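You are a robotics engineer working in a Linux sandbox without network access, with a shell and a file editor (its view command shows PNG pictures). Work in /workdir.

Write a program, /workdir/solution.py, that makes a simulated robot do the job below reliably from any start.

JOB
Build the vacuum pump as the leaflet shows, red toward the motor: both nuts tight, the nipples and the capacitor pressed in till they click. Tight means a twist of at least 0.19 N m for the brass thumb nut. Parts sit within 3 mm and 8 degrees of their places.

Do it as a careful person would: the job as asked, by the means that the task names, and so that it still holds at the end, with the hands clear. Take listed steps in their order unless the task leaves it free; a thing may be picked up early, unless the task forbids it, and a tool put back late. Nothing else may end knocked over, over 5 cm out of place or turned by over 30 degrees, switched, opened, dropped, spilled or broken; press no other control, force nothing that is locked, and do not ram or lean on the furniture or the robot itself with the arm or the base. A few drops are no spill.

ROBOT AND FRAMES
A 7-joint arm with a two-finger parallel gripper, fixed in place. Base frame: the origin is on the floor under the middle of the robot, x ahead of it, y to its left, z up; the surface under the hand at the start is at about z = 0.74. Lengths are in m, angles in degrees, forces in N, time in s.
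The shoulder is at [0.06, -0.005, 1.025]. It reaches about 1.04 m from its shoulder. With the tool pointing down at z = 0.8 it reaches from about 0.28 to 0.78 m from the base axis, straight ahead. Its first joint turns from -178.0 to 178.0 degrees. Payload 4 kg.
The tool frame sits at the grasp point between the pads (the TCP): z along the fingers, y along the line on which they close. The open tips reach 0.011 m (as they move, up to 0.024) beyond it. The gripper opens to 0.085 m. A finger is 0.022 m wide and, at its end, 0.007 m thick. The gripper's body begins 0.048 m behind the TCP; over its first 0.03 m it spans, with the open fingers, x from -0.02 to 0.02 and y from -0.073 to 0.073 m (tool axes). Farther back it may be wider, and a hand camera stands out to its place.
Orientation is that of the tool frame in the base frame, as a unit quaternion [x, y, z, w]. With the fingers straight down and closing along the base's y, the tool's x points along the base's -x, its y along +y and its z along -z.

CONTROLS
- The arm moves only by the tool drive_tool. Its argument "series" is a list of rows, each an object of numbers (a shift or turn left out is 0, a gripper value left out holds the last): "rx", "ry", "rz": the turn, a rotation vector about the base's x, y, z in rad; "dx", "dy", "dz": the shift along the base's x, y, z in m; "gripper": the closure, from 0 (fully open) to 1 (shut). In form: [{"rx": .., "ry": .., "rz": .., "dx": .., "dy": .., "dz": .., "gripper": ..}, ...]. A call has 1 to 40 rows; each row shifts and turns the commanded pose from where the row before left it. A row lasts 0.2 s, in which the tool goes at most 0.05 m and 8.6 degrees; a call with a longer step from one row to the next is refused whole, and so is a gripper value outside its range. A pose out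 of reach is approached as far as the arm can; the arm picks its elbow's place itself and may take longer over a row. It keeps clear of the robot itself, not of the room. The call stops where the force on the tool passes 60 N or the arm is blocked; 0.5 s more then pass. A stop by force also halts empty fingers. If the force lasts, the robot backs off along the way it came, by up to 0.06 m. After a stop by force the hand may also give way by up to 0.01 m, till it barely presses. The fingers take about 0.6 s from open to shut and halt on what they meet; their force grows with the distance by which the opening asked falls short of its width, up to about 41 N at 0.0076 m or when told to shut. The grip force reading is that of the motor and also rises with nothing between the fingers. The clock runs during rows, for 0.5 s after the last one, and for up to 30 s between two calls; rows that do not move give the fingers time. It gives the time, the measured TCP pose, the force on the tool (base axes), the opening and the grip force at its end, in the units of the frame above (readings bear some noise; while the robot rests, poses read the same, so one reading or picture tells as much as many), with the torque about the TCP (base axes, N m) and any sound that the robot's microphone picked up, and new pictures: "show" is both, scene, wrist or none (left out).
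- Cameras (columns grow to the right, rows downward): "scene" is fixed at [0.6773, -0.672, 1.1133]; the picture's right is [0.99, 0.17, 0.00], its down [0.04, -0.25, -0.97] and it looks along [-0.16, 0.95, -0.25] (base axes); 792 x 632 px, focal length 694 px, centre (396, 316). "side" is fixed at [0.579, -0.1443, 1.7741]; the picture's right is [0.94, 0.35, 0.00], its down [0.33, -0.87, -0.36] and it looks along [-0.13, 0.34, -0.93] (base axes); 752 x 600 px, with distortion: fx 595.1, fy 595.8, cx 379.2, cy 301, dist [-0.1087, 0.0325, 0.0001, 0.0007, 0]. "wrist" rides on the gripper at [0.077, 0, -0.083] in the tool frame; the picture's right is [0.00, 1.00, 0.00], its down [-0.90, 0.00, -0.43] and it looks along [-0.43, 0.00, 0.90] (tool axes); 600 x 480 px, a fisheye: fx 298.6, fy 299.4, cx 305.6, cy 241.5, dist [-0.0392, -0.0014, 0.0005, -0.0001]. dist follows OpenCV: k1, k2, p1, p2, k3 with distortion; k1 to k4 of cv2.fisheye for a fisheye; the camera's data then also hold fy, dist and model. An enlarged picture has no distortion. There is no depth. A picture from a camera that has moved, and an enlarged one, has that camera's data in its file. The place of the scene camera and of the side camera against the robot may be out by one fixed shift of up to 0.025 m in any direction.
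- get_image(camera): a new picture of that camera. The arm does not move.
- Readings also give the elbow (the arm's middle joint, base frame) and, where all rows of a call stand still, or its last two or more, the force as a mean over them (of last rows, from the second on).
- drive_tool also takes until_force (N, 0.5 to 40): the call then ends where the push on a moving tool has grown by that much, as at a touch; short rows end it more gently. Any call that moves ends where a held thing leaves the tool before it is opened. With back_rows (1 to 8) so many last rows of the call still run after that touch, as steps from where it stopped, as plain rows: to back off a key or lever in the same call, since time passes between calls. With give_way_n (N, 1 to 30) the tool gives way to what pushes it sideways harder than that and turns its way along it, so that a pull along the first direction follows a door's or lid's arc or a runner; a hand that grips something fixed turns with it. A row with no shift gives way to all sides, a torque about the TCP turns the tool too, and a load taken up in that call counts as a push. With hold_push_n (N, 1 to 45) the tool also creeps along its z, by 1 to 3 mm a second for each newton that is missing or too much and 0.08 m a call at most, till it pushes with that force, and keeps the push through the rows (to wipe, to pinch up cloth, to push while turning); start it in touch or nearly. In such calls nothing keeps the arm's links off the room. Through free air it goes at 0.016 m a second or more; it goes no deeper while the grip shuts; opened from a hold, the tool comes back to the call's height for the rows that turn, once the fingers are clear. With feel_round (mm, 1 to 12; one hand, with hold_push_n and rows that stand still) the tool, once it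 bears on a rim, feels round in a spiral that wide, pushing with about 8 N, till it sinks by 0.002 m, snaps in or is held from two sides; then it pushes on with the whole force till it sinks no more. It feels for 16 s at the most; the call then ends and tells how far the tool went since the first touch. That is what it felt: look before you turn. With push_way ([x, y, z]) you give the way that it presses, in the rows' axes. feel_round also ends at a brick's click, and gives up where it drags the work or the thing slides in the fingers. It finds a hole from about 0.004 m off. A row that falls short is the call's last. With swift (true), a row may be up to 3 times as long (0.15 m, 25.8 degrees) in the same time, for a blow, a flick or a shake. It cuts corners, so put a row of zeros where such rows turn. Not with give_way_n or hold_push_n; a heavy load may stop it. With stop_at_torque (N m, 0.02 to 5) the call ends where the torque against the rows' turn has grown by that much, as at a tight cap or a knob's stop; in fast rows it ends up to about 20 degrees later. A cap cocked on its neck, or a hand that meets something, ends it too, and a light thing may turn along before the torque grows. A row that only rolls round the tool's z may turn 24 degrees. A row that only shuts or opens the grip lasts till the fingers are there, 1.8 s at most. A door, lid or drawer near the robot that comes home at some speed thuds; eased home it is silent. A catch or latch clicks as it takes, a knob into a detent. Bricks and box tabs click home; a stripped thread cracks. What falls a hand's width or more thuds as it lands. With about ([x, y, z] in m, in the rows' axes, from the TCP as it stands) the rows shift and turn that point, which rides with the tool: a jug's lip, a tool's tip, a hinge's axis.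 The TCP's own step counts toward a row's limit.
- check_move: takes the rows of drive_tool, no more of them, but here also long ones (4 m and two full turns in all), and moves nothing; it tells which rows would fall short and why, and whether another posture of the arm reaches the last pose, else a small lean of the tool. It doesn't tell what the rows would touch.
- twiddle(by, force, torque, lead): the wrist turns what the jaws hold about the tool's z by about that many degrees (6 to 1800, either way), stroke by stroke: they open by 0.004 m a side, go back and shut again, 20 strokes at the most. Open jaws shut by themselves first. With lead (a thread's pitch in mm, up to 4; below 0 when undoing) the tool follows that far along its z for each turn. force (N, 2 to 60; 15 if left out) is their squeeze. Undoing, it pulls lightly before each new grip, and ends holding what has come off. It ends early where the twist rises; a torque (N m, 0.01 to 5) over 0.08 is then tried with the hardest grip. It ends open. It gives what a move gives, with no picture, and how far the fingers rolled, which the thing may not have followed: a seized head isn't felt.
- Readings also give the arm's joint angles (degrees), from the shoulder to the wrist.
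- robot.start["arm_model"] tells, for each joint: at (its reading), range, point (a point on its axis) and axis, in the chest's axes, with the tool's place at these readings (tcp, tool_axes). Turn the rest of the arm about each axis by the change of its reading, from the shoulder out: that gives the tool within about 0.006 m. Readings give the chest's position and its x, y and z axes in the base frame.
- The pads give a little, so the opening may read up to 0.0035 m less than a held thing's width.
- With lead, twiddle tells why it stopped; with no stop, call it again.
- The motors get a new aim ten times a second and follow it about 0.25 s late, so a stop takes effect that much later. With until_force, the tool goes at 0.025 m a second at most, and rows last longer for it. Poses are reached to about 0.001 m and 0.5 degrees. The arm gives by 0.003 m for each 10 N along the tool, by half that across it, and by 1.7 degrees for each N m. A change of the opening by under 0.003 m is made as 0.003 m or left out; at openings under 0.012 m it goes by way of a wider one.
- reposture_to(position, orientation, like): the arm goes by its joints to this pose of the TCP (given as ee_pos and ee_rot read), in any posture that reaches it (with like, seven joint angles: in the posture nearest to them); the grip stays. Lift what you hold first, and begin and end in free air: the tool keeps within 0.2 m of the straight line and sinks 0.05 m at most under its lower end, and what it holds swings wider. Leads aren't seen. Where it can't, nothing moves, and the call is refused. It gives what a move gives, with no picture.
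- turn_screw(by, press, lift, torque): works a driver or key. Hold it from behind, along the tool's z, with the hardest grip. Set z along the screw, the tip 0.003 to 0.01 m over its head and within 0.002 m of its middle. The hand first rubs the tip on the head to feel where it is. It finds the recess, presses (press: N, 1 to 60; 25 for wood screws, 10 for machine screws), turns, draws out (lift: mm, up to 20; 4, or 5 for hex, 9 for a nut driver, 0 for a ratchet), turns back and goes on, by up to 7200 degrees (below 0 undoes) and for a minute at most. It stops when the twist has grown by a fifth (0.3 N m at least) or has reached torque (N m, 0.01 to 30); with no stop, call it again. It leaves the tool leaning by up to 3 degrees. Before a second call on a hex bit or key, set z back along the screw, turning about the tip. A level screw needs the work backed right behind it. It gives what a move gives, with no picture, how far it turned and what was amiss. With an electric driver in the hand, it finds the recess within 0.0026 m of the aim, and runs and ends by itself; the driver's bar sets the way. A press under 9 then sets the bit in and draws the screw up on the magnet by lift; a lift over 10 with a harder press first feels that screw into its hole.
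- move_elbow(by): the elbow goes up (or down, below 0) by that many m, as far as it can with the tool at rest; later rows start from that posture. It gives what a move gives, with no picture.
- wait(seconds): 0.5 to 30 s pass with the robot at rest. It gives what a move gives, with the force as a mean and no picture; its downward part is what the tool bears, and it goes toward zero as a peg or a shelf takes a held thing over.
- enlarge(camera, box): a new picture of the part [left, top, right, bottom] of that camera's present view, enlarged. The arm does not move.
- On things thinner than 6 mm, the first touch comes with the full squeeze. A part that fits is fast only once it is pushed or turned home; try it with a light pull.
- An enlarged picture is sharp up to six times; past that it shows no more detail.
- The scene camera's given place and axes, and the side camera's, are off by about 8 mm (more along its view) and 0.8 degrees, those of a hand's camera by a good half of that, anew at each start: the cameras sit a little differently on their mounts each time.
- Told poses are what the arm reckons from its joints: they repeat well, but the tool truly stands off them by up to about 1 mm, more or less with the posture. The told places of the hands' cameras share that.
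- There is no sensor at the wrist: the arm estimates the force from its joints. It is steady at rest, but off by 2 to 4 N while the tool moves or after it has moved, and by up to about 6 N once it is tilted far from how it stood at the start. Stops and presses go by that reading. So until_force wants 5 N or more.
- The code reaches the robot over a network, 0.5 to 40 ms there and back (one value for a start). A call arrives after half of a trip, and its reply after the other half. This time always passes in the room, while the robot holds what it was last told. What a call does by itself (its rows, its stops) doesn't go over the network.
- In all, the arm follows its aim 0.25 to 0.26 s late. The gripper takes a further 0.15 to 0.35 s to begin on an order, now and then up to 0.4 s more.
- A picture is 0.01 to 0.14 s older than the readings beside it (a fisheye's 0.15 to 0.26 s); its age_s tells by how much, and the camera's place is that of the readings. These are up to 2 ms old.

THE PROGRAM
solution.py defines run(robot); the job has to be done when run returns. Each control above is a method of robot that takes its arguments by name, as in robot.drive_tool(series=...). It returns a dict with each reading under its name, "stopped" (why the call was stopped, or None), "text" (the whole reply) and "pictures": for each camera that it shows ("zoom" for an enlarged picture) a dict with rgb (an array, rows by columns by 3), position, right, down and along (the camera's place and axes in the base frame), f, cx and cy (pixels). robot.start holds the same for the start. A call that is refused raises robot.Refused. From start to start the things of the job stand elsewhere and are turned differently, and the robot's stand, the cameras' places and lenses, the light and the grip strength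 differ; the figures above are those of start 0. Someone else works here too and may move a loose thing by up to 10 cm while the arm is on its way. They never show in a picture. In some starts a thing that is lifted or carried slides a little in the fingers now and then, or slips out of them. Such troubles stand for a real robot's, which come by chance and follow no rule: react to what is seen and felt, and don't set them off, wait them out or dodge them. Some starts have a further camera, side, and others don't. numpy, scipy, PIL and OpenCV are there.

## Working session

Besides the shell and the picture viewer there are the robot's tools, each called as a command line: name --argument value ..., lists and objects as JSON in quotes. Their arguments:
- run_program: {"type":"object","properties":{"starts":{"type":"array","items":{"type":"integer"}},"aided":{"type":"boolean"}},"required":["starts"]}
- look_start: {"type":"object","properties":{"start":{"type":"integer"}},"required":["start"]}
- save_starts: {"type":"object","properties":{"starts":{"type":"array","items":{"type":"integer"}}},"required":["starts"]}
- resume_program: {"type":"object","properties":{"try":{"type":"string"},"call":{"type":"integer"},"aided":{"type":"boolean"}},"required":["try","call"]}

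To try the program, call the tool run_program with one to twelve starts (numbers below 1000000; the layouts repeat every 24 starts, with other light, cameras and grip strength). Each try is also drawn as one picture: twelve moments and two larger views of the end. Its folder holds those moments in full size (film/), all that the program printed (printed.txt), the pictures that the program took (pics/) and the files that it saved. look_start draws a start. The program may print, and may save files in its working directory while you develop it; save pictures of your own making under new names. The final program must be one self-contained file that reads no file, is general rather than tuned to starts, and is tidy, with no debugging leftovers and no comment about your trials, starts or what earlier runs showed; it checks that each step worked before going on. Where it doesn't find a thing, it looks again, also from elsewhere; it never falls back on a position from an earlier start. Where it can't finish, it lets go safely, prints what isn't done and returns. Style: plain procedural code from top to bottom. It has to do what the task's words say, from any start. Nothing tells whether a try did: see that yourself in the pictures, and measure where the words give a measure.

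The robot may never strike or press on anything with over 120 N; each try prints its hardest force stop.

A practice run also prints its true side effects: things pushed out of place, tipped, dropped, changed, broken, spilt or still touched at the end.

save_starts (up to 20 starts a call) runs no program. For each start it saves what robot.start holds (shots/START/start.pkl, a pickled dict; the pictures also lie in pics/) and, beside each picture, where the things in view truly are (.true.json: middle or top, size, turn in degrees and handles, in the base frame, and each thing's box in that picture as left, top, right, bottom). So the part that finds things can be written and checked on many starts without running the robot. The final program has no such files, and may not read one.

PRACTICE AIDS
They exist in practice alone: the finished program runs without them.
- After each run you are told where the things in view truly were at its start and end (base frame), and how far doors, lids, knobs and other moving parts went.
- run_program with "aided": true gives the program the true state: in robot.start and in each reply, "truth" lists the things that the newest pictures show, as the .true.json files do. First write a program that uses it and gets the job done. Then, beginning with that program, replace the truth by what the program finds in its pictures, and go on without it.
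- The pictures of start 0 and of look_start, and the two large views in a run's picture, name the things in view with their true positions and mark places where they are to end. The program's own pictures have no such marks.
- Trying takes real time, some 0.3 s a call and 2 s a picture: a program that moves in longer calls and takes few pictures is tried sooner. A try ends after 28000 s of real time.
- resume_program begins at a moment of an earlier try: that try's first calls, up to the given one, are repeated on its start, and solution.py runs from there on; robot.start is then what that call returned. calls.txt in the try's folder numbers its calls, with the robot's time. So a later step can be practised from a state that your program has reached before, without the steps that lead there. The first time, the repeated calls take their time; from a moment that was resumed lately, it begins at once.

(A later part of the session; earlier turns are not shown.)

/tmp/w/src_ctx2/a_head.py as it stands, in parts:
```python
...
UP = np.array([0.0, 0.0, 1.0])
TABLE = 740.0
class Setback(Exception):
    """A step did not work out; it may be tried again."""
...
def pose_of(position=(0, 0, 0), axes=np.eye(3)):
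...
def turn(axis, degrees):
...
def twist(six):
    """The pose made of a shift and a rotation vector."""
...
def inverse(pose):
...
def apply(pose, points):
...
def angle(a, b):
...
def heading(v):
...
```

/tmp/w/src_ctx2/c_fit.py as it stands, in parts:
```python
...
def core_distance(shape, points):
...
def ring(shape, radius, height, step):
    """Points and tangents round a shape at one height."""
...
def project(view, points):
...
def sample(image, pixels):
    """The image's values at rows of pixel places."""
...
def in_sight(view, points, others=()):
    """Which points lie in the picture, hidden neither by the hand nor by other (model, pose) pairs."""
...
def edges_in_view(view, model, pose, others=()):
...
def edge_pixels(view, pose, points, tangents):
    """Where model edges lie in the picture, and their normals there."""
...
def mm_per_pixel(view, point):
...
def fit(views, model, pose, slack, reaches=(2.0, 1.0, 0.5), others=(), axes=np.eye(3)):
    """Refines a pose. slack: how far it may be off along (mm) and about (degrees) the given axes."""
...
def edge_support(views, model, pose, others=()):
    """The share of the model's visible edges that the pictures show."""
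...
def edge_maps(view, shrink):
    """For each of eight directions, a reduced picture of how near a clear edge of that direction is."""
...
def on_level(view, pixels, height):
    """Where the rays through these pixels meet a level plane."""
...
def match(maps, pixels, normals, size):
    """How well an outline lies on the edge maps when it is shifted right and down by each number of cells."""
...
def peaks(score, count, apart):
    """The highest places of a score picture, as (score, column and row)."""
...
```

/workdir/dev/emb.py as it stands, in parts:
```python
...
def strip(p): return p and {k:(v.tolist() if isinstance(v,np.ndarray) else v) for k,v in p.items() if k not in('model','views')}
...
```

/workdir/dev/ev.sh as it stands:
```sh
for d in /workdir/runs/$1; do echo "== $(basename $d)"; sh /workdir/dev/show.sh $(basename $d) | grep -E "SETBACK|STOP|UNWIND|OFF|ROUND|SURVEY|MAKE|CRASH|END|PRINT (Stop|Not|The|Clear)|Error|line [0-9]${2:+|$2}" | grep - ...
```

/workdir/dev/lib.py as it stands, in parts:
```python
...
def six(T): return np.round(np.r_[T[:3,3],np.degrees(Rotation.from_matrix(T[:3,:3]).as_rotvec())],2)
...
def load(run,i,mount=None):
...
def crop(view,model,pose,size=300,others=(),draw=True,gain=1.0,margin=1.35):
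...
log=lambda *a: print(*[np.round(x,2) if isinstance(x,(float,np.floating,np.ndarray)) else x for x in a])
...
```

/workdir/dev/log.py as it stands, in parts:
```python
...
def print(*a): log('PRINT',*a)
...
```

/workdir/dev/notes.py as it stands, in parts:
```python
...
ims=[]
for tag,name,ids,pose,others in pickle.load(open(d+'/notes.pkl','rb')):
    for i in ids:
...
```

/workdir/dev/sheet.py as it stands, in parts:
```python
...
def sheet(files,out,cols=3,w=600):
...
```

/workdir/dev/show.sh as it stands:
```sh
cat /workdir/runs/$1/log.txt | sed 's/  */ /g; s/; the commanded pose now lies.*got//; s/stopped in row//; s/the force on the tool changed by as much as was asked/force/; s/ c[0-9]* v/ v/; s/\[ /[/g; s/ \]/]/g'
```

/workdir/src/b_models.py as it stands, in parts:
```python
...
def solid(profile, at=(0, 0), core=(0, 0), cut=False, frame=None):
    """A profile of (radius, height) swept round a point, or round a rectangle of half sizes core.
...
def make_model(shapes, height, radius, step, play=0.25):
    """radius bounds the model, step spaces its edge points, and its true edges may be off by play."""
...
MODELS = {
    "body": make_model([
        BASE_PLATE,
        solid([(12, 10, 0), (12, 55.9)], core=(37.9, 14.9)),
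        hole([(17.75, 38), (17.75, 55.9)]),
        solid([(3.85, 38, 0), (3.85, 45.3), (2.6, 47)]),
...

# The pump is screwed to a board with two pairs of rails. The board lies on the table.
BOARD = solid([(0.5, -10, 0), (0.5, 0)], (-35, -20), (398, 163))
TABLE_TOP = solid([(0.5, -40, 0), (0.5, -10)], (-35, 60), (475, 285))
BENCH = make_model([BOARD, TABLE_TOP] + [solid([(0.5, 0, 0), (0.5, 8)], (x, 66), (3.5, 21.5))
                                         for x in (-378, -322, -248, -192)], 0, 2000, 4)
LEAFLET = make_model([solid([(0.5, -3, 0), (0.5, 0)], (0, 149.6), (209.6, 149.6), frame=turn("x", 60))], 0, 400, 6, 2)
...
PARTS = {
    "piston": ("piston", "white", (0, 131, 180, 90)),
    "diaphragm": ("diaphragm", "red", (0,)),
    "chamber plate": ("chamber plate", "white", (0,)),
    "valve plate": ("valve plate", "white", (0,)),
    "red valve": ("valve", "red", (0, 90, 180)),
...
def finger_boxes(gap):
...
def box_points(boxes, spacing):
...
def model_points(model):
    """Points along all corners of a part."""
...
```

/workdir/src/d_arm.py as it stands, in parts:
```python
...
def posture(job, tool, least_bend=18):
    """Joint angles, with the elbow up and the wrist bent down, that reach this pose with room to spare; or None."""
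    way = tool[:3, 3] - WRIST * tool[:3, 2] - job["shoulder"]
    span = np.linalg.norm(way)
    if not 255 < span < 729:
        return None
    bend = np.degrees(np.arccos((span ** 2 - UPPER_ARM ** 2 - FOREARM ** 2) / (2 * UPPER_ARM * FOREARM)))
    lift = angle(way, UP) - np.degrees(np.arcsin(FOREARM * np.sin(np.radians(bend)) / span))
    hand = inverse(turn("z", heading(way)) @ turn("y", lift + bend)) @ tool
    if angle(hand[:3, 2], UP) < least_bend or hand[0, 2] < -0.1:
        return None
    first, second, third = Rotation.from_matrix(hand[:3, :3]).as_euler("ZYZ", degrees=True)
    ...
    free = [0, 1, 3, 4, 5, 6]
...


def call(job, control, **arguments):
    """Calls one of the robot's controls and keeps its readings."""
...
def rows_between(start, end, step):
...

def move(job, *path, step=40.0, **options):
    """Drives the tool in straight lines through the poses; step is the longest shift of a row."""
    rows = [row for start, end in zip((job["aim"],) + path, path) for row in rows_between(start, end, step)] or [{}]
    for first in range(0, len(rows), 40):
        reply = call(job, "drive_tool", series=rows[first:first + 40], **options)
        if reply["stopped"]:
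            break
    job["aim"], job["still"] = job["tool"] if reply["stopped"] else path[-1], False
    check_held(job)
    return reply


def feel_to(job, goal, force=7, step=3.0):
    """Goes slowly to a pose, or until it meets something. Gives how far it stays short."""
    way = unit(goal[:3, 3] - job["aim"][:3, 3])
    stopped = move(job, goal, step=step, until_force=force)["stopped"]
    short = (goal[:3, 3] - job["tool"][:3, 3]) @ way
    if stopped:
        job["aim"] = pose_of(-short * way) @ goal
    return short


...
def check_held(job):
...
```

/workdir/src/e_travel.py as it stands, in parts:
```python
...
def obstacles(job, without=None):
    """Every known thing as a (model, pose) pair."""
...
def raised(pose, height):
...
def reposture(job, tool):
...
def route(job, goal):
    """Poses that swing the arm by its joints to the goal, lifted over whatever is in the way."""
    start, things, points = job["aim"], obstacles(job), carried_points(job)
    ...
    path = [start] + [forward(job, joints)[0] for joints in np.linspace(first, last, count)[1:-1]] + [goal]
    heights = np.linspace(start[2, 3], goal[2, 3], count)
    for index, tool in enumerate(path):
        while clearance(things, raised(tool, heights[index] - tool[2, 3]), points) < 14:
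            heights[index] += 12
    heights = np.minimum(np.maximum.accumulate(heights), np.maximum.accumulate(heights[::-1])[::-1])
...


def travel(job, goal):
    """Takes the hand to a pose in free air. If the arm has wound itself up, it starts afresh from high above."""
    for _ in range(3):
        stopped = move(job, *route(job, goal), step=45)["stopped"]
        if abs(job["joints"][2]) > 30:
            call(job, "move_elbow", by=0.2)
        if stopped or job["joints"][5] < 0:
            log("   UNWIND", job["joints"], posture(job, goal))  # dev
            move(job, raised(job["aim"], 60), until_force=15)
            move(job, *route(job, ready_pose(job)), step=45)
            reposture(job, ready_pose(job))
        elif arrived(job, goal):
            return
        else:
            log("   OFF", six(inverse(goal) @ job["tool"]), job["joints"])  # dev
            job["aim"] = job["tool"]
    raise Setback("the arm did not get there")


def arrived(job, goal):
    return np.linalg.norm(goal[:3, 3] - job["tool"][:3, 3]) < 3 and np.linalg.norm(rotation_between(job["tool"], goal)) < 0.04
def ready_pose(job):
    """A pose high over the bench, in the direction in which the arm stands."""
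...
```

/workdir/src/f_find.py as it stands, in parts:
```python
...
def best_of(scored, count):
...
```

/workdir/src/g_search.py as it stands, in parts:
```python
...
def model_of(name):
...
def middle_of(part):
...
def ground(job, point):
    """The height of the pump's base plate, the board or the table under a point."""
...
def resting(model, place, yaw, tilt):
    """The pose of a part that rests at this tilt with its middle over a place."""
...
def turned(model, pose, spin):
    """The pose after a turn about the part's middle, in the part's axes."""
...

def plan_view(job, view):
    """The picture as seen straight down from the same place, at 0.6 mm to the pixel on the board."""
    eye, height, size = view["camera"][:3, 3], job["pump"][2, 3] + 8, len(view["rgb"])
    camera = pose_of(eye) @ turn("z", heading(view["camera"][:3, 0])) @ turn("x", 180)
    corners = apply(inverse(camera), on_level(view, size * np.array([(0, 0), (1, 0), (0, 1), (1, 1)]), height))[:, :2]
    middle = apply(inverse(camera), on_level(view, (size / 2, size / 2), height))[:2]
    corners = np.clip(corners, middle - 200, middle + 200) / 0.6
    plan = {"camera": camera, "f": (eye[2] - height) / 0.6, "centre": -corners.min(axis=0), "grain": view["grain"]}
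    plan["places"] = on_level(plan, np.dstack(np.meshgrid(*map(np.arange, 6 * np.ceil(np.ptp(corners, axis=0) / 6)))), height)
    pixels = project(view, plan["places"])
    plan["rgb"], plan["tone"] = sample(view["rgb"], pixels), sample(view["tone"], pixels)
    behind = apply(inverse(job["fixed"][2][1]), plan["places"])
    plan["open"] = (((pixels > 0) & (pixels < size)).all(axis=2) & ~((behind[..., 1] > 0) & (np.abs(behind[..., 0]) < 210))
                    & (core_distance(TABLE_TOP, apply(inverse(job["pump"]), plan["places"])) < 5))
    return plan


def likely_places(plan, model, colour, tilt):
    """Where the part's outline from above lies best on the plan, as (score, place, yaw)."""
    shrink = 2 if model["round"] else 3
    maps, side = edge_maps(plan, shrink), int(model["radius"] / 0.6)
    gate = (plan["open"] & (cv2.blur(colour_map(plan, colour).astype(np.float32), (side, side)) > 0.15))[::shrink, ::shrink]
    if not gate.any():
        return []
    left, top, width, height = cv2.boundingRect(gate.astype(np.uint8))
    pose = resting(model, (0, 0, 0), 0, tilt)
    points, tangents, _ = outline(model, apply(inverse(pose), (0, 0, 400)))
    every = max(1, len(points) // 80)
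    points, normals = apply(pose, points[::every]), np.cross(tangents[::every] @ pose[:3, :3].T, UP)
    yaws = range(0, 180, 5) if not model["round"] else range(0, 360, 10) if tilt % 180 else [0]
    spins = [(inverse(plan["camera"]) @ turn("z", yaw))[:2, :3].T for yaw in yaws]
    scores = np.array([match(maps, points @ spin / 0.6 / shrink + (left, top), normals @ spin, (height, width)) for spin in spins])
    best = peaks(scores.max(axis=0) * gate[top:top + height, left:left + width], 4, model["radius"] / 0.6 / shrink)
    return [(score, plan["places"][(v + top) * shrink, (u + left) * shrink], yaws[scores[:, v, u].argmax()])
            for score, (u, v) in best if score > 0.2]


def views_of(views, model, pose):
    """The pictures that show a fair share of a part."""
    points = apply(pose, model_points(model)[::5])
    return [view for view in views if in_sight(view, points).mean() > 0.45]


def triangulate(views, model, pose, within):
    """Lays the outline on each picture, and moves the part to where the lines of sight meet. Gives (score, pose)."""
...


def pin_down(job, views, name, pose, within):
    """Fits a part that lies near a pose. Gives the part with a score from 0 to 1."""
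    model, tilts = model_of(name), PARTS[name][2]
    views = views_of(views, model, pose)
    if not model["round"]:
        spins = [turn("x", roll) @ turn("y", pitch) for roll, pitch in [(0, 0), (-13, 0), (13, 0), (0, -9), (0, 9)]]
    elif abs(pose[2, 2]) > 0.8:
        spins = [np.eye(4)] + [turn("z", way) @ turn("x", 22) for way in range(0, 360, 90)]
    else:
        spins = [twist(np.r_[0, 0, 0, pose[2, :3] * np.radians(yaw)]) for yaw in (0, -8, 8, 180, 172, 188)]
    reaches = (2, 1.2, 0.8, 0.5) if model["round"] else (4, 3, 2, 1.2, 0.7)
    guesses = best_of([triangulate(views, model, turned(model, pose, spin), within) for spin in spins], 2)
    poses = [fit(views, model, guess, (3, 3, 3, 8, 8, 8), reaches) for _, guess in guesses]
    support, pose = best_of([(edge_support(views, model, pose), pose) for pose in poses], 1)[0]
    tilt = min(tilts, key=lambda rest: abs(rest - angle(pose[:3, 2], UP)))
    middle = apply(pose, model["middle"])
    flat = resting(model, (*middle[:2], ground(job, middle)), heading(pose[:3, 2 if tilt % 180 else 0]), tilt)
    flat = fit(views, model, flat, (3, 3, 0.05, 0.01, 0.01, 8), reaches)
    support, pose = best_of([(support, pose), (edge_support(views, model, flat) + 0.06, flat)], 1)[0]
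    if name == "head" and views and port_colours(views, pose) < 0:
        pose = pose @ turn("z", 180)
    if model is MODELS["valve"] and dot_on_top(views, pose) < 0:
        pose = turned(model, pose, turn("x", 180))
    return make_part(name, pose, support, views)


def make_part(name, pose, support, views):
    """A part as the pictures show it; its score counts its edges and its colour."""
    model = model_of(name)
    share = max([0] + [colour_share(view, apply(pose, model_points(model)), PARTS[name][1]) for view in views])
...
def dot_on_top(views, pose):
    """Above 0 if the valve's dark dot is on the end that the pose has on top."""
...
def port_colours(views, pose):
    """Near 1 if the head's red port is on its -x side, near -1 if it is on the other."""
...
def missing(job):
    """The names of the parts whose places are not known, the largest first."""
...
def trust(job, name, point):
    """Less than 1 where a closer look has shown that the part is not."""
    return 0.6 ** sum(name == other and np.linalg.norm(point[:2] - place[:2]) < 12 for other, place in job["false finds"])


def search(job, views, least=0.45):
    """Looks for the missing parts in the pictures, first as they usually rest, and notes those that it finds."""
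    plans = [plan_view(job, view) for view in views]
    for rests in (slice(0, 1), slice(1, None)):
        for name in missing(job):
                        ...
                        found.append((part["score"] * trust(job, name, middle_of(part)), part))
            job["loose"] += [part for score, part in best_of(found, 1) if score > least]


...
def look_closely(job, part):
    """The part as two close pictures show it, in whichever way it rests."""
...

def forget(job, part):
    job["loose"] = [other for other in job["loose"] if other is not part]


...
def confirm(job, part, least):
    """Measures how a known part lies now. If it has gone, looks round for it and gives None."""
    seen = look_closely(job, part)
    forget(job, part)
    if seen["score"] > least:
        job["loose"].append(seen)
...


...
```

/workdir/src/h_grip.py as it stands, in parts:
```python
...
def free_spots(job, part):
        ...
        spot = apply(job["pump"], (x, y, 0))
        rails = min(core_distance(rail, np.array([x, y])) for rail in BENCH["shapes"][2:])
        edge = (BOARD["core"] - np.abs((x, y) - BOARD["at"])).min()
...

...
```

View /tmp/w/a.png

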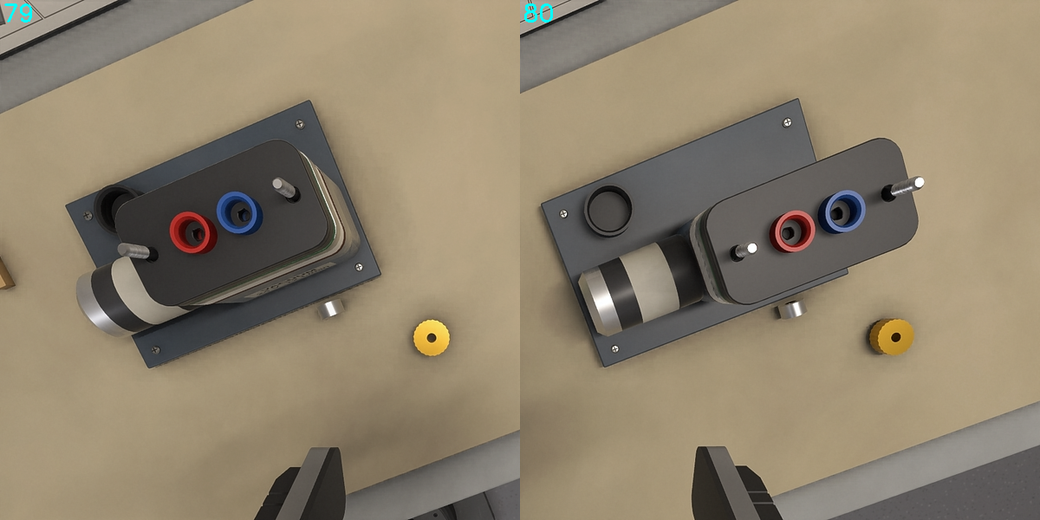

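```bash
cd /workdir && cp -r src /tmp/w/src_ctx3 && python3 - <<'E'
import re
def sub(f,a,b,n=1):
    s=open(f).read(); assert s.count(a)>=1,(f,a); 
    if n==1: assert s.count(a)==1,(f,a,s.count(a))
    open(f,'w').write(s.replace(a,b))
open('/workdir/dev/ed.py','w').write('''def sub(f,a,b,n=1):
    f='/workdir/src/'+f
    s=open(f).read(); assert s.count(a)==n,(f,a,s.count(a))
    open(f,'w').write(s.replace(a,b))
def fn(f,name,new):
    """replace a top-level function"""
    import re
    f='/workdir/src/'+f; s=open(f).read()
    m=re.search(r'^def %s\\(.*?(?=^\\n\\n\\S|^\\n\\n\\Z|\\Z)'%name,s,re.S|re.M); assert m,name
    open(f,'w').write(s[:m.start()]+new.strip('\\n')+'\\n'+s[m.end():])
''')
E
python3 - <<'E'
exec(open('/workdir/dev/ed.py').read())
sub('d_arm.py','if not 255 < span < 729:','if span > 729 or np.linalg.norm((way + job["shoulder"] - job["chest"][:3, 3])[:2]) < 280:')
fn('d_arm.py','move','''
def move(job, *path, step=40.0, **options):
    """Drives the tool in straight lines through the poses; step is the longest shift of a row. Tells if it was stopped."""
    rows = [row for start, end in zip((job["aim"],) + path, path) for row in rows_between(start, end, step)] or [{}]
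    for first in range(0, len(rows), 40):
        reply = call(job, "drive_tool", series=rows[first:first + 40], **options)
        stopped = bool(reply["stopped"]) or "out of reach" in reply["text"]
        if stopped:
            break
    job["aim"], job["still"] = job["tool"] if stopped else path[-1], False
    check_held(job)
    return stopped


def rise(job, height):
    """Goes straight up into free air, and reckons on from where the tool then stands."""
    move(job, raised(job["aim"], height), step=10)
    job["aim"] = job["tool"]
''')
sub('d_arm.py','until_force=force)["stopped"]','until_force=force)')
sub('e_travel.py','''    heights = np.linspace(start[2, 3], goal[2, 3], count)
''','''    heights = np.linspace(start[2, 3], goal[2, 3], count)
    if job["held"] is not None:
        heights[1:-1] = heights.min()
''')
sub('e_travel.py','"""Poses that swing the arm by its joints to the goal, lifted over whatever is in the way."""','"""Poses that swing the arm by its joints to the goal, lifted over whatever is in the way. A part is carried low."""')
fn('e_travel.py','travel','''
def travel(job, goal):
    """Takes the hand to a pose in free air. If the arm has wound itself up, it starts afresh from high above."""
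    for _ in range(3):
        stopped = move(job, *route(job, goal), step=45 if job["held"] is None else 20)
        if abs(job["joints"][2]) > 30:
            call(job, "move_elbow", by=0.2)
        if stopped or job["joints"][5] < 0:
            log("   UNWIND", job["joints"], posture(job, goal))  # dev
            move(job, raised(job["aim"], 60), until_force=15)
            move(job, *route(job, ready_pose(job)), step=45)
            reposture(job, ready_pose(job))
        elif arrived(job, goal):
            job["aim"] = raised(goal, job["tool"][2, 3] - goal[2, 3])
            return
        else:
            log("   OFF", six(inverse(goal) @ job["tool"]), job["joints"])  # dev
            job["aim"] = job["tool"]
    raise Setback("the arm did not get there")
''')
fn('g_search.py','plan_view','''
def plan_view(job, view):
    """The picture as seen straight down from the same place, at 0.6 mm to the pixel on the board."""
    eye, height, size = view["camera"][:3, 3], job["pump"][2, 3] + 8, len(view["rgb"])
    camera = pose_of(eye) @ turn("z", heading(view["camera"][:3, 0])) @ turn("x", 180)
    corners = apply(inverse(camera), on_level(view, size * np.array([(0, 0), (1, 0), (0, 1), (1, 1)]), height))[:, :2]
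    middle = apply(inverse(camera), on_level(view, (size / 2, size / 2), height))[:2]
    corners = np.clip(corners, middle - 200, middle + 200) / 0.6
    plan = {"camera": camera, "f": (eye[2] - height) / 0.6, "centre": -corners.min(axis=0), "grain": view["grain"]}
    plan["places"] = on_level(plan, np.dstack(np.meshgrid(*map(np.arange, 6 * np.ceil(np.ptp(corners, axis=0) / 6)))), height)
    pixels = project(view, plan["places"])
    plan["rgb"], plan["tone"] = sample(view["rgb"], pixels), sample(view["tone"], pixels)
    plan["open"] = (((pixels > 0) & (pixels < size)).all(axis=2)
                    & (core_distance(TABLE_TOP, apply(inverse(job["pump"]), plan["places"])) < 15)).astype(np.uint8)
    plan["unknown"] = plan["open"].copy()
    for finger in finger_boxes(view["gap"]):
        cover(plan, apply(view["tool"], box_points([finger], 100)))
    return plan


def plan_pixels(plan, points):
    return np.round(np.clip(project(plan, points), -9000, 9000)).astype(np.int32)


def cover(plan, points):
    """Takes the patch that the points span off the plan."""
    patch = cv2.convexHull(plan_pixels(plan, points))
    cv2.fillConvexPoly(plan["open"], patch, 0)
    cv2.fillConvexPoly(plan["unknown"], patch, 0)
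    cv2.polylines(plan["unknown"], [patch], True, 0, 6)


def blank_out(plans, things):
    """Takes known things off the plans; of low and wide ones, on which a part may lie, only the edges."""
    for plan, (model, pose) in product(plans, things):
        for shape in model["shapes"]:
            frame = pose if shape["frame"] is None else pose @ shape["frame"]
            rings = [apply(frame, ring(shape, r + model["play"], z, 4)[0]) for r, z, _ in shape["profile"]]
            if shape["cut"] or (shape["core"].min() > 10 and rings[-1][:, 2].max() < TABLE + 45):
                cv2.polylines(plan["unknown"], [plan_pixels(plan, points) for points in rings], True, 0, 6)
            else:
                cover(plan, np.vstack(rings))


def plans_of(job, views, without=None):
    plans = [plan_view(job, view) for view in views]
    blank_out(plans, obstacles(job, without))
    return plans
''')
sub('g_search.py','''    maps, side = edge_maps(plan, shrink), int(model["radius"] / 0.6)
''','''    side = int(model["radius"] / 0.6)
''')
sub('g_search.py','''    left, top, width, height = cv2.boundingRect(gate.astype(np.uint8))
''','''    left, top, width, height = cv2.boundingRect(gate)
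    maps = [near * plan["unknown"][::shrink, ::shrink] for near in edge_maps(plan, shrink)]
''')
sub('g_search.py','''    plans = [plan_view(job, view) for view in views]
    for rests''','''    plans = plans_of(job, views)
    for rests''')
sub('g_search.py','''        plans = [plan_view(job, view) for view in views]
        for tilt''','''        plans = plans_of(job, views, part)
        for tilt''')
sub('g_search.py','''            job["loose"] += [part for score, part in best_of(found, 1) if score > least]
''','''            for score, part in best_of(found, 1):
                if score > least:
                    job["loose"].append(part)
                    blank_out(plans, [(model, part["pose"])])
''')
sub('b_models.py','''BENCH = make_model([BOARD, TABLE_TOP] + [solid([(0.5, 0, 0), (0.5, 8)], (x, 66), (3.5, 21.5))
                                         for x in (-378, -322, -248, -192)], 0, 2000, 4)''','''LABEL = solid([(0.5, -1, 0), (0.5, 0)], (-390, -172), (37, 9))
RAILS = [solid([(0.5, 0, 0), (0.5, 8)], (x, 66), (3.5, 21.5)) for x in (-378, -322, -248, -192)]
BENCH = make_model([BOARD, TABLE_TOP, LABEL] + RAILS, 0, 2000, 4)''')
sub('b_models.py','with two pairs of rails.','with a label and two pairs of rails.')
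sub('h_grip.py','BENCH["shapes"][2:]','RAILS')
E
cat > /tmp/w/det2.py <<'E'
exec(open('/workdir/dev/lib.py').read())
def ld(d,name):
    job=pickle.load(open('%s/%s.pkl'%(d,name),'rb'))
    for p in job['loose']+job['built']: p['model']=model_of(p['name'])
    job['fixed']=[(MODELS['body'],job['pump']),(BENCH,job['pump']),(LEAFLET,job['fixed'][2][1])]
    return job
def rel(job,p): return '%s %.2f t%d %s'%(p['name'],p['score'],angle(p['pose'][:3,2],UP),np.round(apply(inverse(job['pump']),middle_of(p))))
if __name__=='__main__':
    d='/workdir/runs/015_start3'; print(sorted(os.listdir(d))[:40])
    job=ld(d,'setback8_0'); V=[load(d,i) for i in (79,80)]; print(missing(job))
    P=plans_of(job,V); n=len(job['loose']); search(job,V); print([rel(job,p) for p in job['loose'][n:]])
    sheet([(p['rgb']*(0.35+0.65*p['unknown'][...,None])).astype(np.uint8) for p in P],'/tmp/w/a.png',2,520)
E
python3 /tmp/w/det2.py; sh dev/ev.sh '015_start[13]' | grep -n SURVEY | head
```

```text
['calls.txt', 'film', 'film.png', 'job0.pkl', 'job1.pkl', 'job2.pkl', 'job3.pkl', 'job4.pkl', 'job5.pkl', 'job6.pkl', 'job7.pkl', 'job8.pkl', 'job9.pkl', 'log.txt', 'notes.pkl', 'pics', 'printed.txt', 'replies.txt', 'setback8_0.pkl', 'setback9_0.pkl', 'setback9_1.pkl', 'setback9_2.pkl', 'setback9_3.pkl', 'setback9_4.pkl', 'setback9_5.pkl', 'setback9_6.pkl', 'setback9_7.pkl', 'solution.py', 'v']
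['collar']
[]
2:[79 v24] SURVEY ['red nipple']
20:[798 v154] SURVEY []
23:[840 v170] SURVEY ['red nipple']
26:[879 v184] SURVEY ['red nipple']
40:[85 v24] SURVEY []
46:[487 v98] SURVEY []
50:[550 v118] SURVEY []
54:[621 v140] SURVEY []
57:[680 v158] SURVEY []
59:[729 v174] SURVEY []
```

View /tmp/w/a.png

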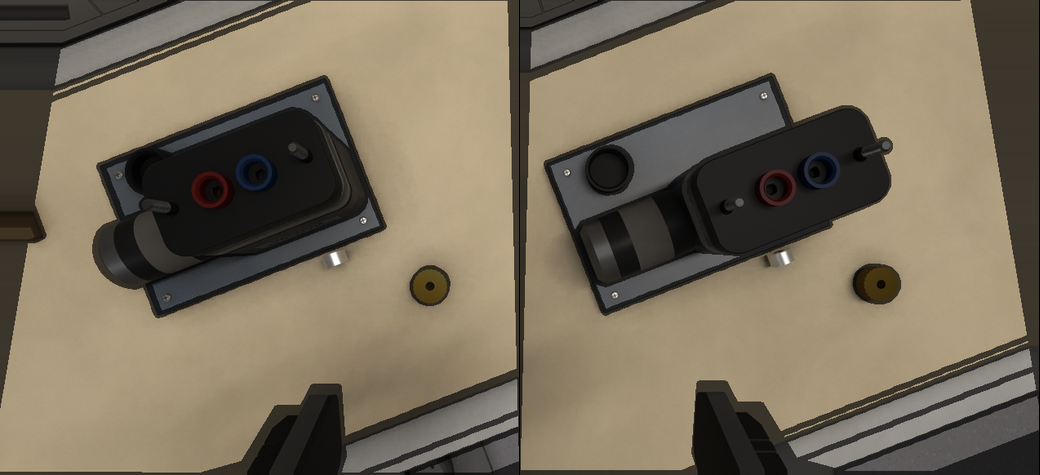

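```bash
cd /workdir && cat > /tmp/w/t.py <<'E'
__name__='x'; exec(open('/tmp/w/det2.py').read())
d='/workdir/runs/015_start3'
job=ld(d,'setback8_0'); m=MODELS['collar']; ims=[]
for ids in [(79,80)]:
  V=[load(d,i) for i in ids]
  P=plans_of(job,V)
  for tilt in (0,90):
    for p in P:
        for s,pl,yaw in likely_places(p,m,'grey',tilt):
            part=pin_down(job,V,'collar',resting(m,(*pl[:2],ground(job,pl)),yaw,tilt),12)
            print(tilt,round(s,2),np.round(apply(inverse(job['pump']),pl)),yaw,rel(job,part))
  pose=job['pump']@resting(m,(14,-51,0),90,90)
  for v in V: ims+=[crop(v,m,pose,260,draw=False,margin=2.2)]
  for p in P:
    c=np.round(project(p,apply(pose,m['middle']))/2).astype(int); e=np.max(edge_maps(p,2),0)[c[1]-18:c[1]+18,c[0]-18:c[0]+18]; ims.append(np.dstack([cv2.resize((e*255).astype(np.uint8),(260,260),interpolation=0)]*3))
sheet(ims,'/tmp/w/a.png',4,260)
E
python3 /tmp/w/t.py; sh dev/show.sh 015_start3 | grep -E "close collar|SURVEY|ROUND" | cut -c1-100 | head -24
```

```text
0 0.46 [ 12. -52.   8.] 0 collar 0.39 t19 [ 13. -51.   5.]
0 0.24 [ 23. -50.   8.] 0 collar 0.33 t29 [ 13. -51.   5.]
0 0.23 [  69. -223.    8.] 0 collar 0.23 t0 [  55. -226.   -5.]
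0 0.23 [  30. -224.    8.] 0 collar 0.29 t5 [  30. -221.   11.]
0 0.43 [  8. -54.   8.] 0 collar 0.37 t0 [ 11. -53.   4.]
0 0.3 [ 18. -56.   8.] 0 collar 0.39 t20 [ 13. -51.   4.]
0 0.22 [ -5. -51.   8.] 0 collar 0.31 t0 [  7. -50.   5.]
0 0.21 [ 100. -219.    8.] 0 collar 0.29 t33 [ 104. -226.    2.]
90 0.55 [  68. -230.    8.] 140 collar 0.42 t90 [  58. -229.   -2.]
90 0.52 [ 12. -52.   8.] 40 collar 0.57 t90 [ 12. -53.   8.]
90 0.48 [-107.  -26.    8.] 50 collar 0.24 t89 [-98. -36.  18.]
90 0.46 [-96. -26.   8.] 230 collar 0.43 t97 [-91. -20.  26.]
90 0.67 [  8. -54.   8.] 40 collar 0.30 t92 [  5. -46.  27.]
90 0.44 [ 20. -53.   8.] 60 collar 0.48 t84 [ 13. -47.   6.]
90 0.44 [-74. 148.   8.] 40 collar 0.23 t89 [-79. 154.  -2.]
90 0.43 [ -6. -52.   8.] 50 collar 0.52 t93 [-12. -42.  23.]
[85 v24] SURVEY [] [0.81, 0.98, 0.9, 0.97, 0.92, 0.75, 0.96, 0.6, 0.56, 0.87, 0.99, 0.91, 0.91, 0.94
[403 v77] close collar [(0.84, 1)]
[430 v80] ROUND ['collar']
[440 v82] close collar [(0.99, 0)]
[487 v98] SURVEY [] [0.8, 0.61, 0.58, 0.96, 0.95, 0.64]
[500 v100] close collar [(0.18, 0), (0.52, 22), (0.27, 80)]
[508 v102] ROUND []
[516 v104] close collar [(0.29, 90), (0.25, 20), (0.38, 90)]
[524 v106] ROUND ['collar']
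[550 v118] SURVEY [] [0.83, 0.59, 0.56, 0.86, 0.93, 0.43]
[563 v120] close collar [(0.21, 0), (0.34, 23), (0.35, 93)]
[571 v122] ROUND []
[578 v124] close collar [(0.44, 90), (0.24, 0), (0.76, 90)]
[589 v126] close collar [(0.59, 91), (0.37, 7), (0.36, 90)]
[596 v128] ROUND ['collar']
[621 v140] SURVEY [] [0.76, 0.59, 0.54, 0.89, 0.98, 0.53]
[635 v142] close collar [(0.19, 0), (0.21, 12), (0.7, 90)]
[649 v144] close collar [(0.42, 90), (0.6, 24), (0.45, 90)]
[656 v146] ROUND ['collar']
[680 v158] SURVEY [] [0.81, 0.59, 0.56, 0.96, 0.95, 0.63]
[696 v160] close collar [(0.13, 90), (0.28, 18), (0.29, 79)]
[704 v162] ROUND ['collar']
[729 v174] SURVEY [] [0.81, 0.58, 0.56, 0.94, 0.85, 0.45]
[742 v176] close collar [(0.21, 39), (0.35, 8), (0.2, 90)]
```

View /tmp/w/a.png

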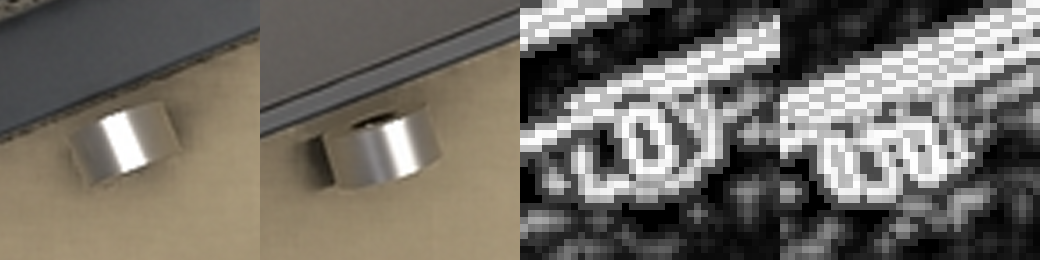

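```bash
cd /workdir && cat > /tmp/w/close.py <<'E'
__name__='x'; exec(open('/tmp/w/det2.py').read())
# replays all close looks
import re
log=lambda *a:None
for run in sys.argv[2:]:
    d=glob.glob('/workdir/runs/'+run)[0]; N=[n for n in pickle.load(open(d+'/notes.pkl','rb')) if n[0]=='found']
    steps=[(int(m.group(1)),int(m.group(2))) for m in re.finditer(r'v(\d+)\] STEP (\d+)',open(d+'/log.txt').read())]
    o=[]; t0=time.time()
    for _,name,ids,pose,_ in N:
        if not ids or not re.search(sys.argv[1],name): continue
        job=ld(d,'job%d'%max(k for v,k in steps if v<ids[0])); V=[load(d,i) for i in ids]; m=model_of(name)
        job.setdefault('false finds',[])
        mid=apply(pose,m['middle']); job['loose']=[p for p in job['loose'] if p['name']!=name]
        part={'name':name,'model':m,'pose':resting(m,(mid[0]+2,mid[1]-2,ground(job,mid)),heading(pose[:3,2 if PARTS[name][2][0] else 0])+4,PARTS[name][2][0])}
        look_twice=lambda *a,**k:V if not k else []
        view_from=lambda *a:False
        p=look_closely(job,part); e=np.linalg.norm(middle_of(p)-mid); a=angle(p['pose'][:3,2],pose[:3,2])
        o.append('%s %.2f t%d'%(name[:7],p['score'],angle(p['pose'][:3,2],UP))+(' v%d DIFF %.1f %d %s y%d'%(ids[0],e,a,np.round(apply(inverse(job['pump']),middle_of(p))),heading(p['pose'][:3,2])%180) if e>1 or a>5 or p['score']<.7 else ''))
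    print(run,round(time.time()-t0),' | '.join(o).replace(' t0','').replace('  ',' '))
E
python3 /tmp/w/close.py . 015_start0 015_start1 015_start2
python3 - <<'E'
exec(open('/workdir/dev/ed.py').read())
fn('c_fit.py','slide','''
def shift_scores(view, model, pose, within, cell, others):
    """How well the model's outline lies on the picture at each shift, no shift in the middle; and the pixels to a cell."""
    scale = max(mm_per_pixel(view, apply(pose, model["middle"])), 0.01)
    shrink = int(np.clip(round(cell / scale), 1, 6))
    reach = min(int(within / scale), len(view["rgb"])) // shrink + 1
    points, tangents, _ = edges_in_view(view, model, pose, others)
    if len(points) < 12:
        return np.zeros((1, 1), np.float32), shrink
    every = max(1, len(points) // 120)
    pixels, normals = edge_pixels(view, pose, points[::every], tangents[::every])
    return match(edge_maps(view, shrink), (pixels + 0.5) / shrink - 0.5 - reach, normals, (2 * reach + 1,) * 2), shrink


def slide(view, model, pose, within, cell, count=1, others=()):
    """Slides the model's outline over the picture; gives the best (score, pose) on the same level."""
    middle = apply(pose, model["middle"])
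    scores, shrink = shift_scores(view, model, pose, within, cell, others)
    corner = project(view, middle) - len(scores) // 2 * shrink
    return [(score, pose_of(on_level(view, corner + place * shrink, middle[2]) - middle) @ pose)
            for score, place in peaks(scores, count, len(scores) * 4 / within) if score > 0]
''')
fn('g_search.py','views_of','''
def things_near(job, model, pose):
    """The known things that may hide some of a part."""
    things = job["fixed"][:1] + [(part["model"], part["pose"]) for part in job["built"] if not part["model"]["round"]]
    things = things if np.linalg.norm(pose[:3, 3] - job["pump"][:3, 3]) < 170 else []
    return things + [(part["model"], part["pose"]) for part in job["loose"]
                     if np.linalg.norm(middle_of(part) - pose[:3, 3]) < part["model"]["radius"] + model["radius"] + 15]
''')
fn('g_search.py','triangulate','''
def sweep(views, model, poses, within, others):
    """Shifts poses with one middle to where the outline lies best on all the pictures together. Gives (score, pose) for each."""
    middle, cell = apply(poses[0], model["middle"]), max(0.6, model["radius"] / 40)
    level = np.arange(-within, within, cell)
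    shifts = np.stack(np.meshgrid(level, level, np.arange(-12, 22, 1.5)), -1).reshape(len(level), -1, 3)
    moves = [project(view, middle + shifts) - project(view, middle) for view in views]
    found = []
    for pose in poses:
        total = 0.03 * (shifts[..., 2] == 0)
        for view, moved in zip(views, moves):
            scores, shrink = shift_scores(view, model, pose, within + 14, cell, others)
            total += sample(scores + cv2.dilate(scores, np.ones((3, 3))), moved / shrink + len(scores) // 2) / (2 * len(views))
        found.append((total.max(), pose_of(shifts.reshape(-1, 3)[total.argmax()]) @ pose))
    return found
''')
fn('g_search.py','pin_down','''
def pin_down(job, views, name, pose, within):
    """Fits a part that lies near a pose. Gives the part with a score from 0 to 1."""
    model, tilts = model_of(name), PARTS[name][2]
    others = things_near(job, model, pose)
    views = [view for view in views if in_sight(view, apply(raised(pose, 4), model_points(model)[::5]), others).mean() > 0.45]
    if not model["round"]:
        spins = [turn("x", roll) @ turn("y", pitch) for roll, pitch in [(0, 0), (-13, 0), (13, 0), (0, -9), (0, 9)]]
    elif abs(pose[2, 2]) > 0.8:
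        spins = [np.eye(4)] + [turn("z", way) @ turn("x", 22) for way in range(0, 360, 90)]
    else:
        yaws = range(0, 360, 14) if model["height"] < 30 else (0, -8, 8, 180, 172, 188)
        spins = [twist(np.r_[0, 0, 0, pose[2, :3] * np.radians(yaw)]) for yaw in yaws]
    reaches = (2, 1.2, 0.8, 0.5) if model["round"] else (4, 3, 2, 1.2, 0.7)
    found = []
    for _, guess in best_of(sweep(views, model, [turned(model, pose, spin) for spin in spins], within, others), 2):
        free = fit(views, model, guess, (3, 3, 3, 8, 8, 8), reaches, others)
        tilt = min(tilts, key=lambda rest: abs(rest - angle(free[:3, 2], UP)))
        middle = apply(free, model["middle"])
        flat = resting(model, (*middle[:2], ground(job, middle)), heading(free[:3, 2 if tilt % 180 else 0]), tilt)
        flat = fit(views, model, flat, (3, 3, 0.05, 0.01, 0.01, 8), reaches, others)
        found += [(edge_support(views, model, free, others), free), (edge_support(views, model, flat, others) + 0.06, flat)]
    support, pose = best_of(found, 1)[0]
    if name == "head" and views and port_colours(views, pose) < 0:
        pose = pose @ turn("z", 180)
    if model is MODELS["valve"] and dot_on_top(views, pose) < 0:
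        pose = turned(model, pose, turn("x", 180))
    return make_part(name, pose, support, views)
''')
sub('g_search.py','''    seen = look_closely(job, part)
    forget(job, part)
''','''    forget(job, part)
    seen = look_closely(job, part)
''')
sub('g_search.py','plans_of(job, views, part)','plans_of(job, views)')
sub('g_search.py','def plans_of(job, views, without=None)','def plans_of(job, views)')
sub('g_search.py','obstacles(job, without))','obstacles(job))')
E
python3 /tmp/w/close.py . 015_start0 015_start1 015_start2;  python3 /tmp/w/close.py collar 015_start3
```

```text
015_start0 5 piston 0.99 | piston 0.71 | diaphra 0.92 t7 | chamber 1.03 | valve p 1.01 | valve p 1.03 | red val 0.78 | blue va 0.95 | gasket 0.97 | head 0.99 | collar 0.92 | collar 0.97 | collar 0.96 | nut 0.91 | nut 0.90 | red nip 0.90 t89 | red nip 0.87 | blue ni 0.89 t89 | blue ni 0.94 | capacit 0.95 t89 | capacit 0.97
015_start1 4 piston 0.99 | diaphra 0.96 t12 | diaphra 0.99 | chamber 1.04 | valve p 1.02 | red val 0.94 | blue va 0.97 | gasket 0.98 | head 0.93 | collar 0.77 t1 | collar 0.88 | collar 0.94 | collar 0.92 | nut 0.93 | nut 0.95 | red nip 0.87 t90 | red nip 0.85 t90 | red nip 0.84 | red nip 0.00 t89 v126 DIFF 96.7 90 [-11. -0. 18.] y54 | red nip 0.06 t90 v134 DIFF 96.4 89 [-6. 3. 18.] y159 | red nip 0.24 t90 v155 DIFF 7.3 5 [-43.  1. 18.] y134
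015_start2 3 piston 0.97 | diaphra 0.96 | diaphra 0.87 | chamber 0.97 t8 | chamber 1.03 | valve p 1.02 | red val 0.94 | red val 0.00 t20 v80 DIFF 9.2 26 [-516.  66.  -6.] y12 | red val 0.00 v96 DIFF 11.3 0 [-522. 136.  -3.] y120 | red val 0.00 v126 DIFF 5.7 0 [-516. 170.  -3.] y89 | red val 0.00 v142 DIFF 5.4 21 [-43. -4. 18.] y0 | red val 0.24 t20 v144 DIFF 0.7 2 [-41. 14. -5.] y96 | red val 0.00 v160 DIFF 19.6 82 [-519. 155.  -3.] y98 | red val 0.00 t21 v176 DIFF 16.0 21 [-518. 188. -18.] y109 | red val 0.00 v192 DIFF 3.6 159 [-43. -3. 18.] y0 | red val 0.30 t17 v194 DIFF 2.6 2 [-39. 15. -4.] y84 | red val 0.58 t21 v238 DIFF 5.9 0 [-46. -3. 21.] y164 | red val 0.00 t18 v268 DIFF 24.3 71 [-521. 219. -25.] y142 | red val 0.00 v284 DIFF 3.0 159 [-45. -2. 18.] y0
015_start0 8 piston 0.99 | piston 0.71 | diaphra 0.92 t7 | chamber 1.03 | valve p 1.01 | valve p 1.03 | red val 0.78 | blue va 0.94 | gasket 0.97 | head 0.99 | collar 0.92 | collar 0.97 | collar 0.96 | nut 0.93 | nut 0.90 | red nip 0.90 t89 | red nip 0.87 | blue ni 0.89 t90 | blue ni 0.94 | capacit 0.95 t89 | capacit 0.97
015_start1 5 piston 0.99 | diaphra 0.96 t12 | diaphra 0.99 | chamber 1.04 | valve p 1.02 | red val 0.94 | blue va 0.97 | gasket 0.99 | head 0.93 | collar 0.76 t1 | collar 0.88 | collar 0.94 | collar 0.92 | nut 0.93 | nut 0.97 | red nip 0.87 t90 | red nip 0.85 t90 | red nip 0.86 | red nip 0.00 t89 v126 DIFF 97.8 89 [-10. -13. 18.] y53 | red nip 0.00 t89 v134 DIFF 97.2 89 [-10. -13. 18.] y143 | red nip 0.00 t89 v155 DIFF 14.4 4 [-48. -13. 18.] y132
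015_start2 3 piston 0.98 | diaphra 0.96 | diaphra 0.88 | chamber 0.97 t8 | chamber 1.03 | valve p 1.02 | red val 0.94 | red val 0.00 t21 v80 DIFF 17.0 45 [-526.  67.  -1.] y81 | red val 0.00 v96 DIFF 5.9 0 [-524. 129.  -2.] y103 | red val 0.00 v126 DIFF 3.9 0 [-518. 161.  -3.] y114 | red val 0.00 v142 DIFF 15.1 21 [-43. -18. 18.] y0 | red val 0.00 v144 DIFF 26.7 20 [-38.  1. 18.] y0 | red val 0.00 v160 DIFF 16.6 82 [-526. 144.  -2.] y134 | red val 0.00 v176 DIFF 4.9 0 [-518. 178.  -3.] y108 | red val 0.00 v192 DIFF 14.6 159 [-43. -17. 18.] y0 | red val 0.00 v194 DIFF 25.2 20 [-37. -1. 18.] y0 | red val 0.00 v238 DIFF 14.5 21 [-45. -17. 18.] y0 | red val 0.00 v268 DIFF 4.7 90 [-520. 206.  -3.] y101 | red val 0.00 v284 DIFF 14.5 159 [-45. -17. 18.] y0
015_start3 10 collar 0.84 | collar 0.98 | collar 0.42 t91 v99 DIFF 80.8 97 [-19. 78. 16.] y44 | collar 0.45 t89 v103 DIFF 21.9 1 [ 61. 141. -1.] y44 | collar 0.91 t89 v119 DIFF 35.5 2 [ 12. -53.  8.] y45 | collar 0.72 t89 v123 DIFF 0.0 179 [ 12. -53.  8.] y45 | collar 0.80 t90 | collar 0.84 t93 v141 DIFF 79.8 174 [-45. 24. 36.] y45 | collar 0.22 v143 DIFF 91.2 23 [46. 66. 14.] y169 | collar 0.69 t72 v159 DIFF 68.6 151 [-26. 79.  9.] y44 | collar 0.74 t91 v175 DIFF 27.0 99 [-45. 23. 18.] y46 | collar 0.16 v179 DIFF 11.3 89 [ 67. -21.  5.] y148 | collar 0.86 t86 v195 DIFF 69.8 174 [-43. 23. 18.] y45 | collar 0.21 v197 DIFF 45.2 89 [46. 66. 15.] y134 | collar 0.29 t96 v213 DIFF 17.5 179 [ 212. -185.  15.] y45 | collar 0.17 t20 v217 DIFF 45.6 109 [ 320. -234. -14.] y9 | collar 0.36 t87 v233 DIFF 78.4 100 [-86. 22. 39.] y142 | collar 0.29 t89 v235 DIFF 80.3 87 [-12. 77.  8.] y44 | collar 0.86 t92 v251 DIFF 74.4 175 [-42. 23. 18.] y45 | collar 0.09 t90 v253 DIFF 54.9 76 [67. 22. 8.] y35 | collar 0.38 t89 v269 DIFF 19.8 1 [-386. -180.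  -8.] y45
```

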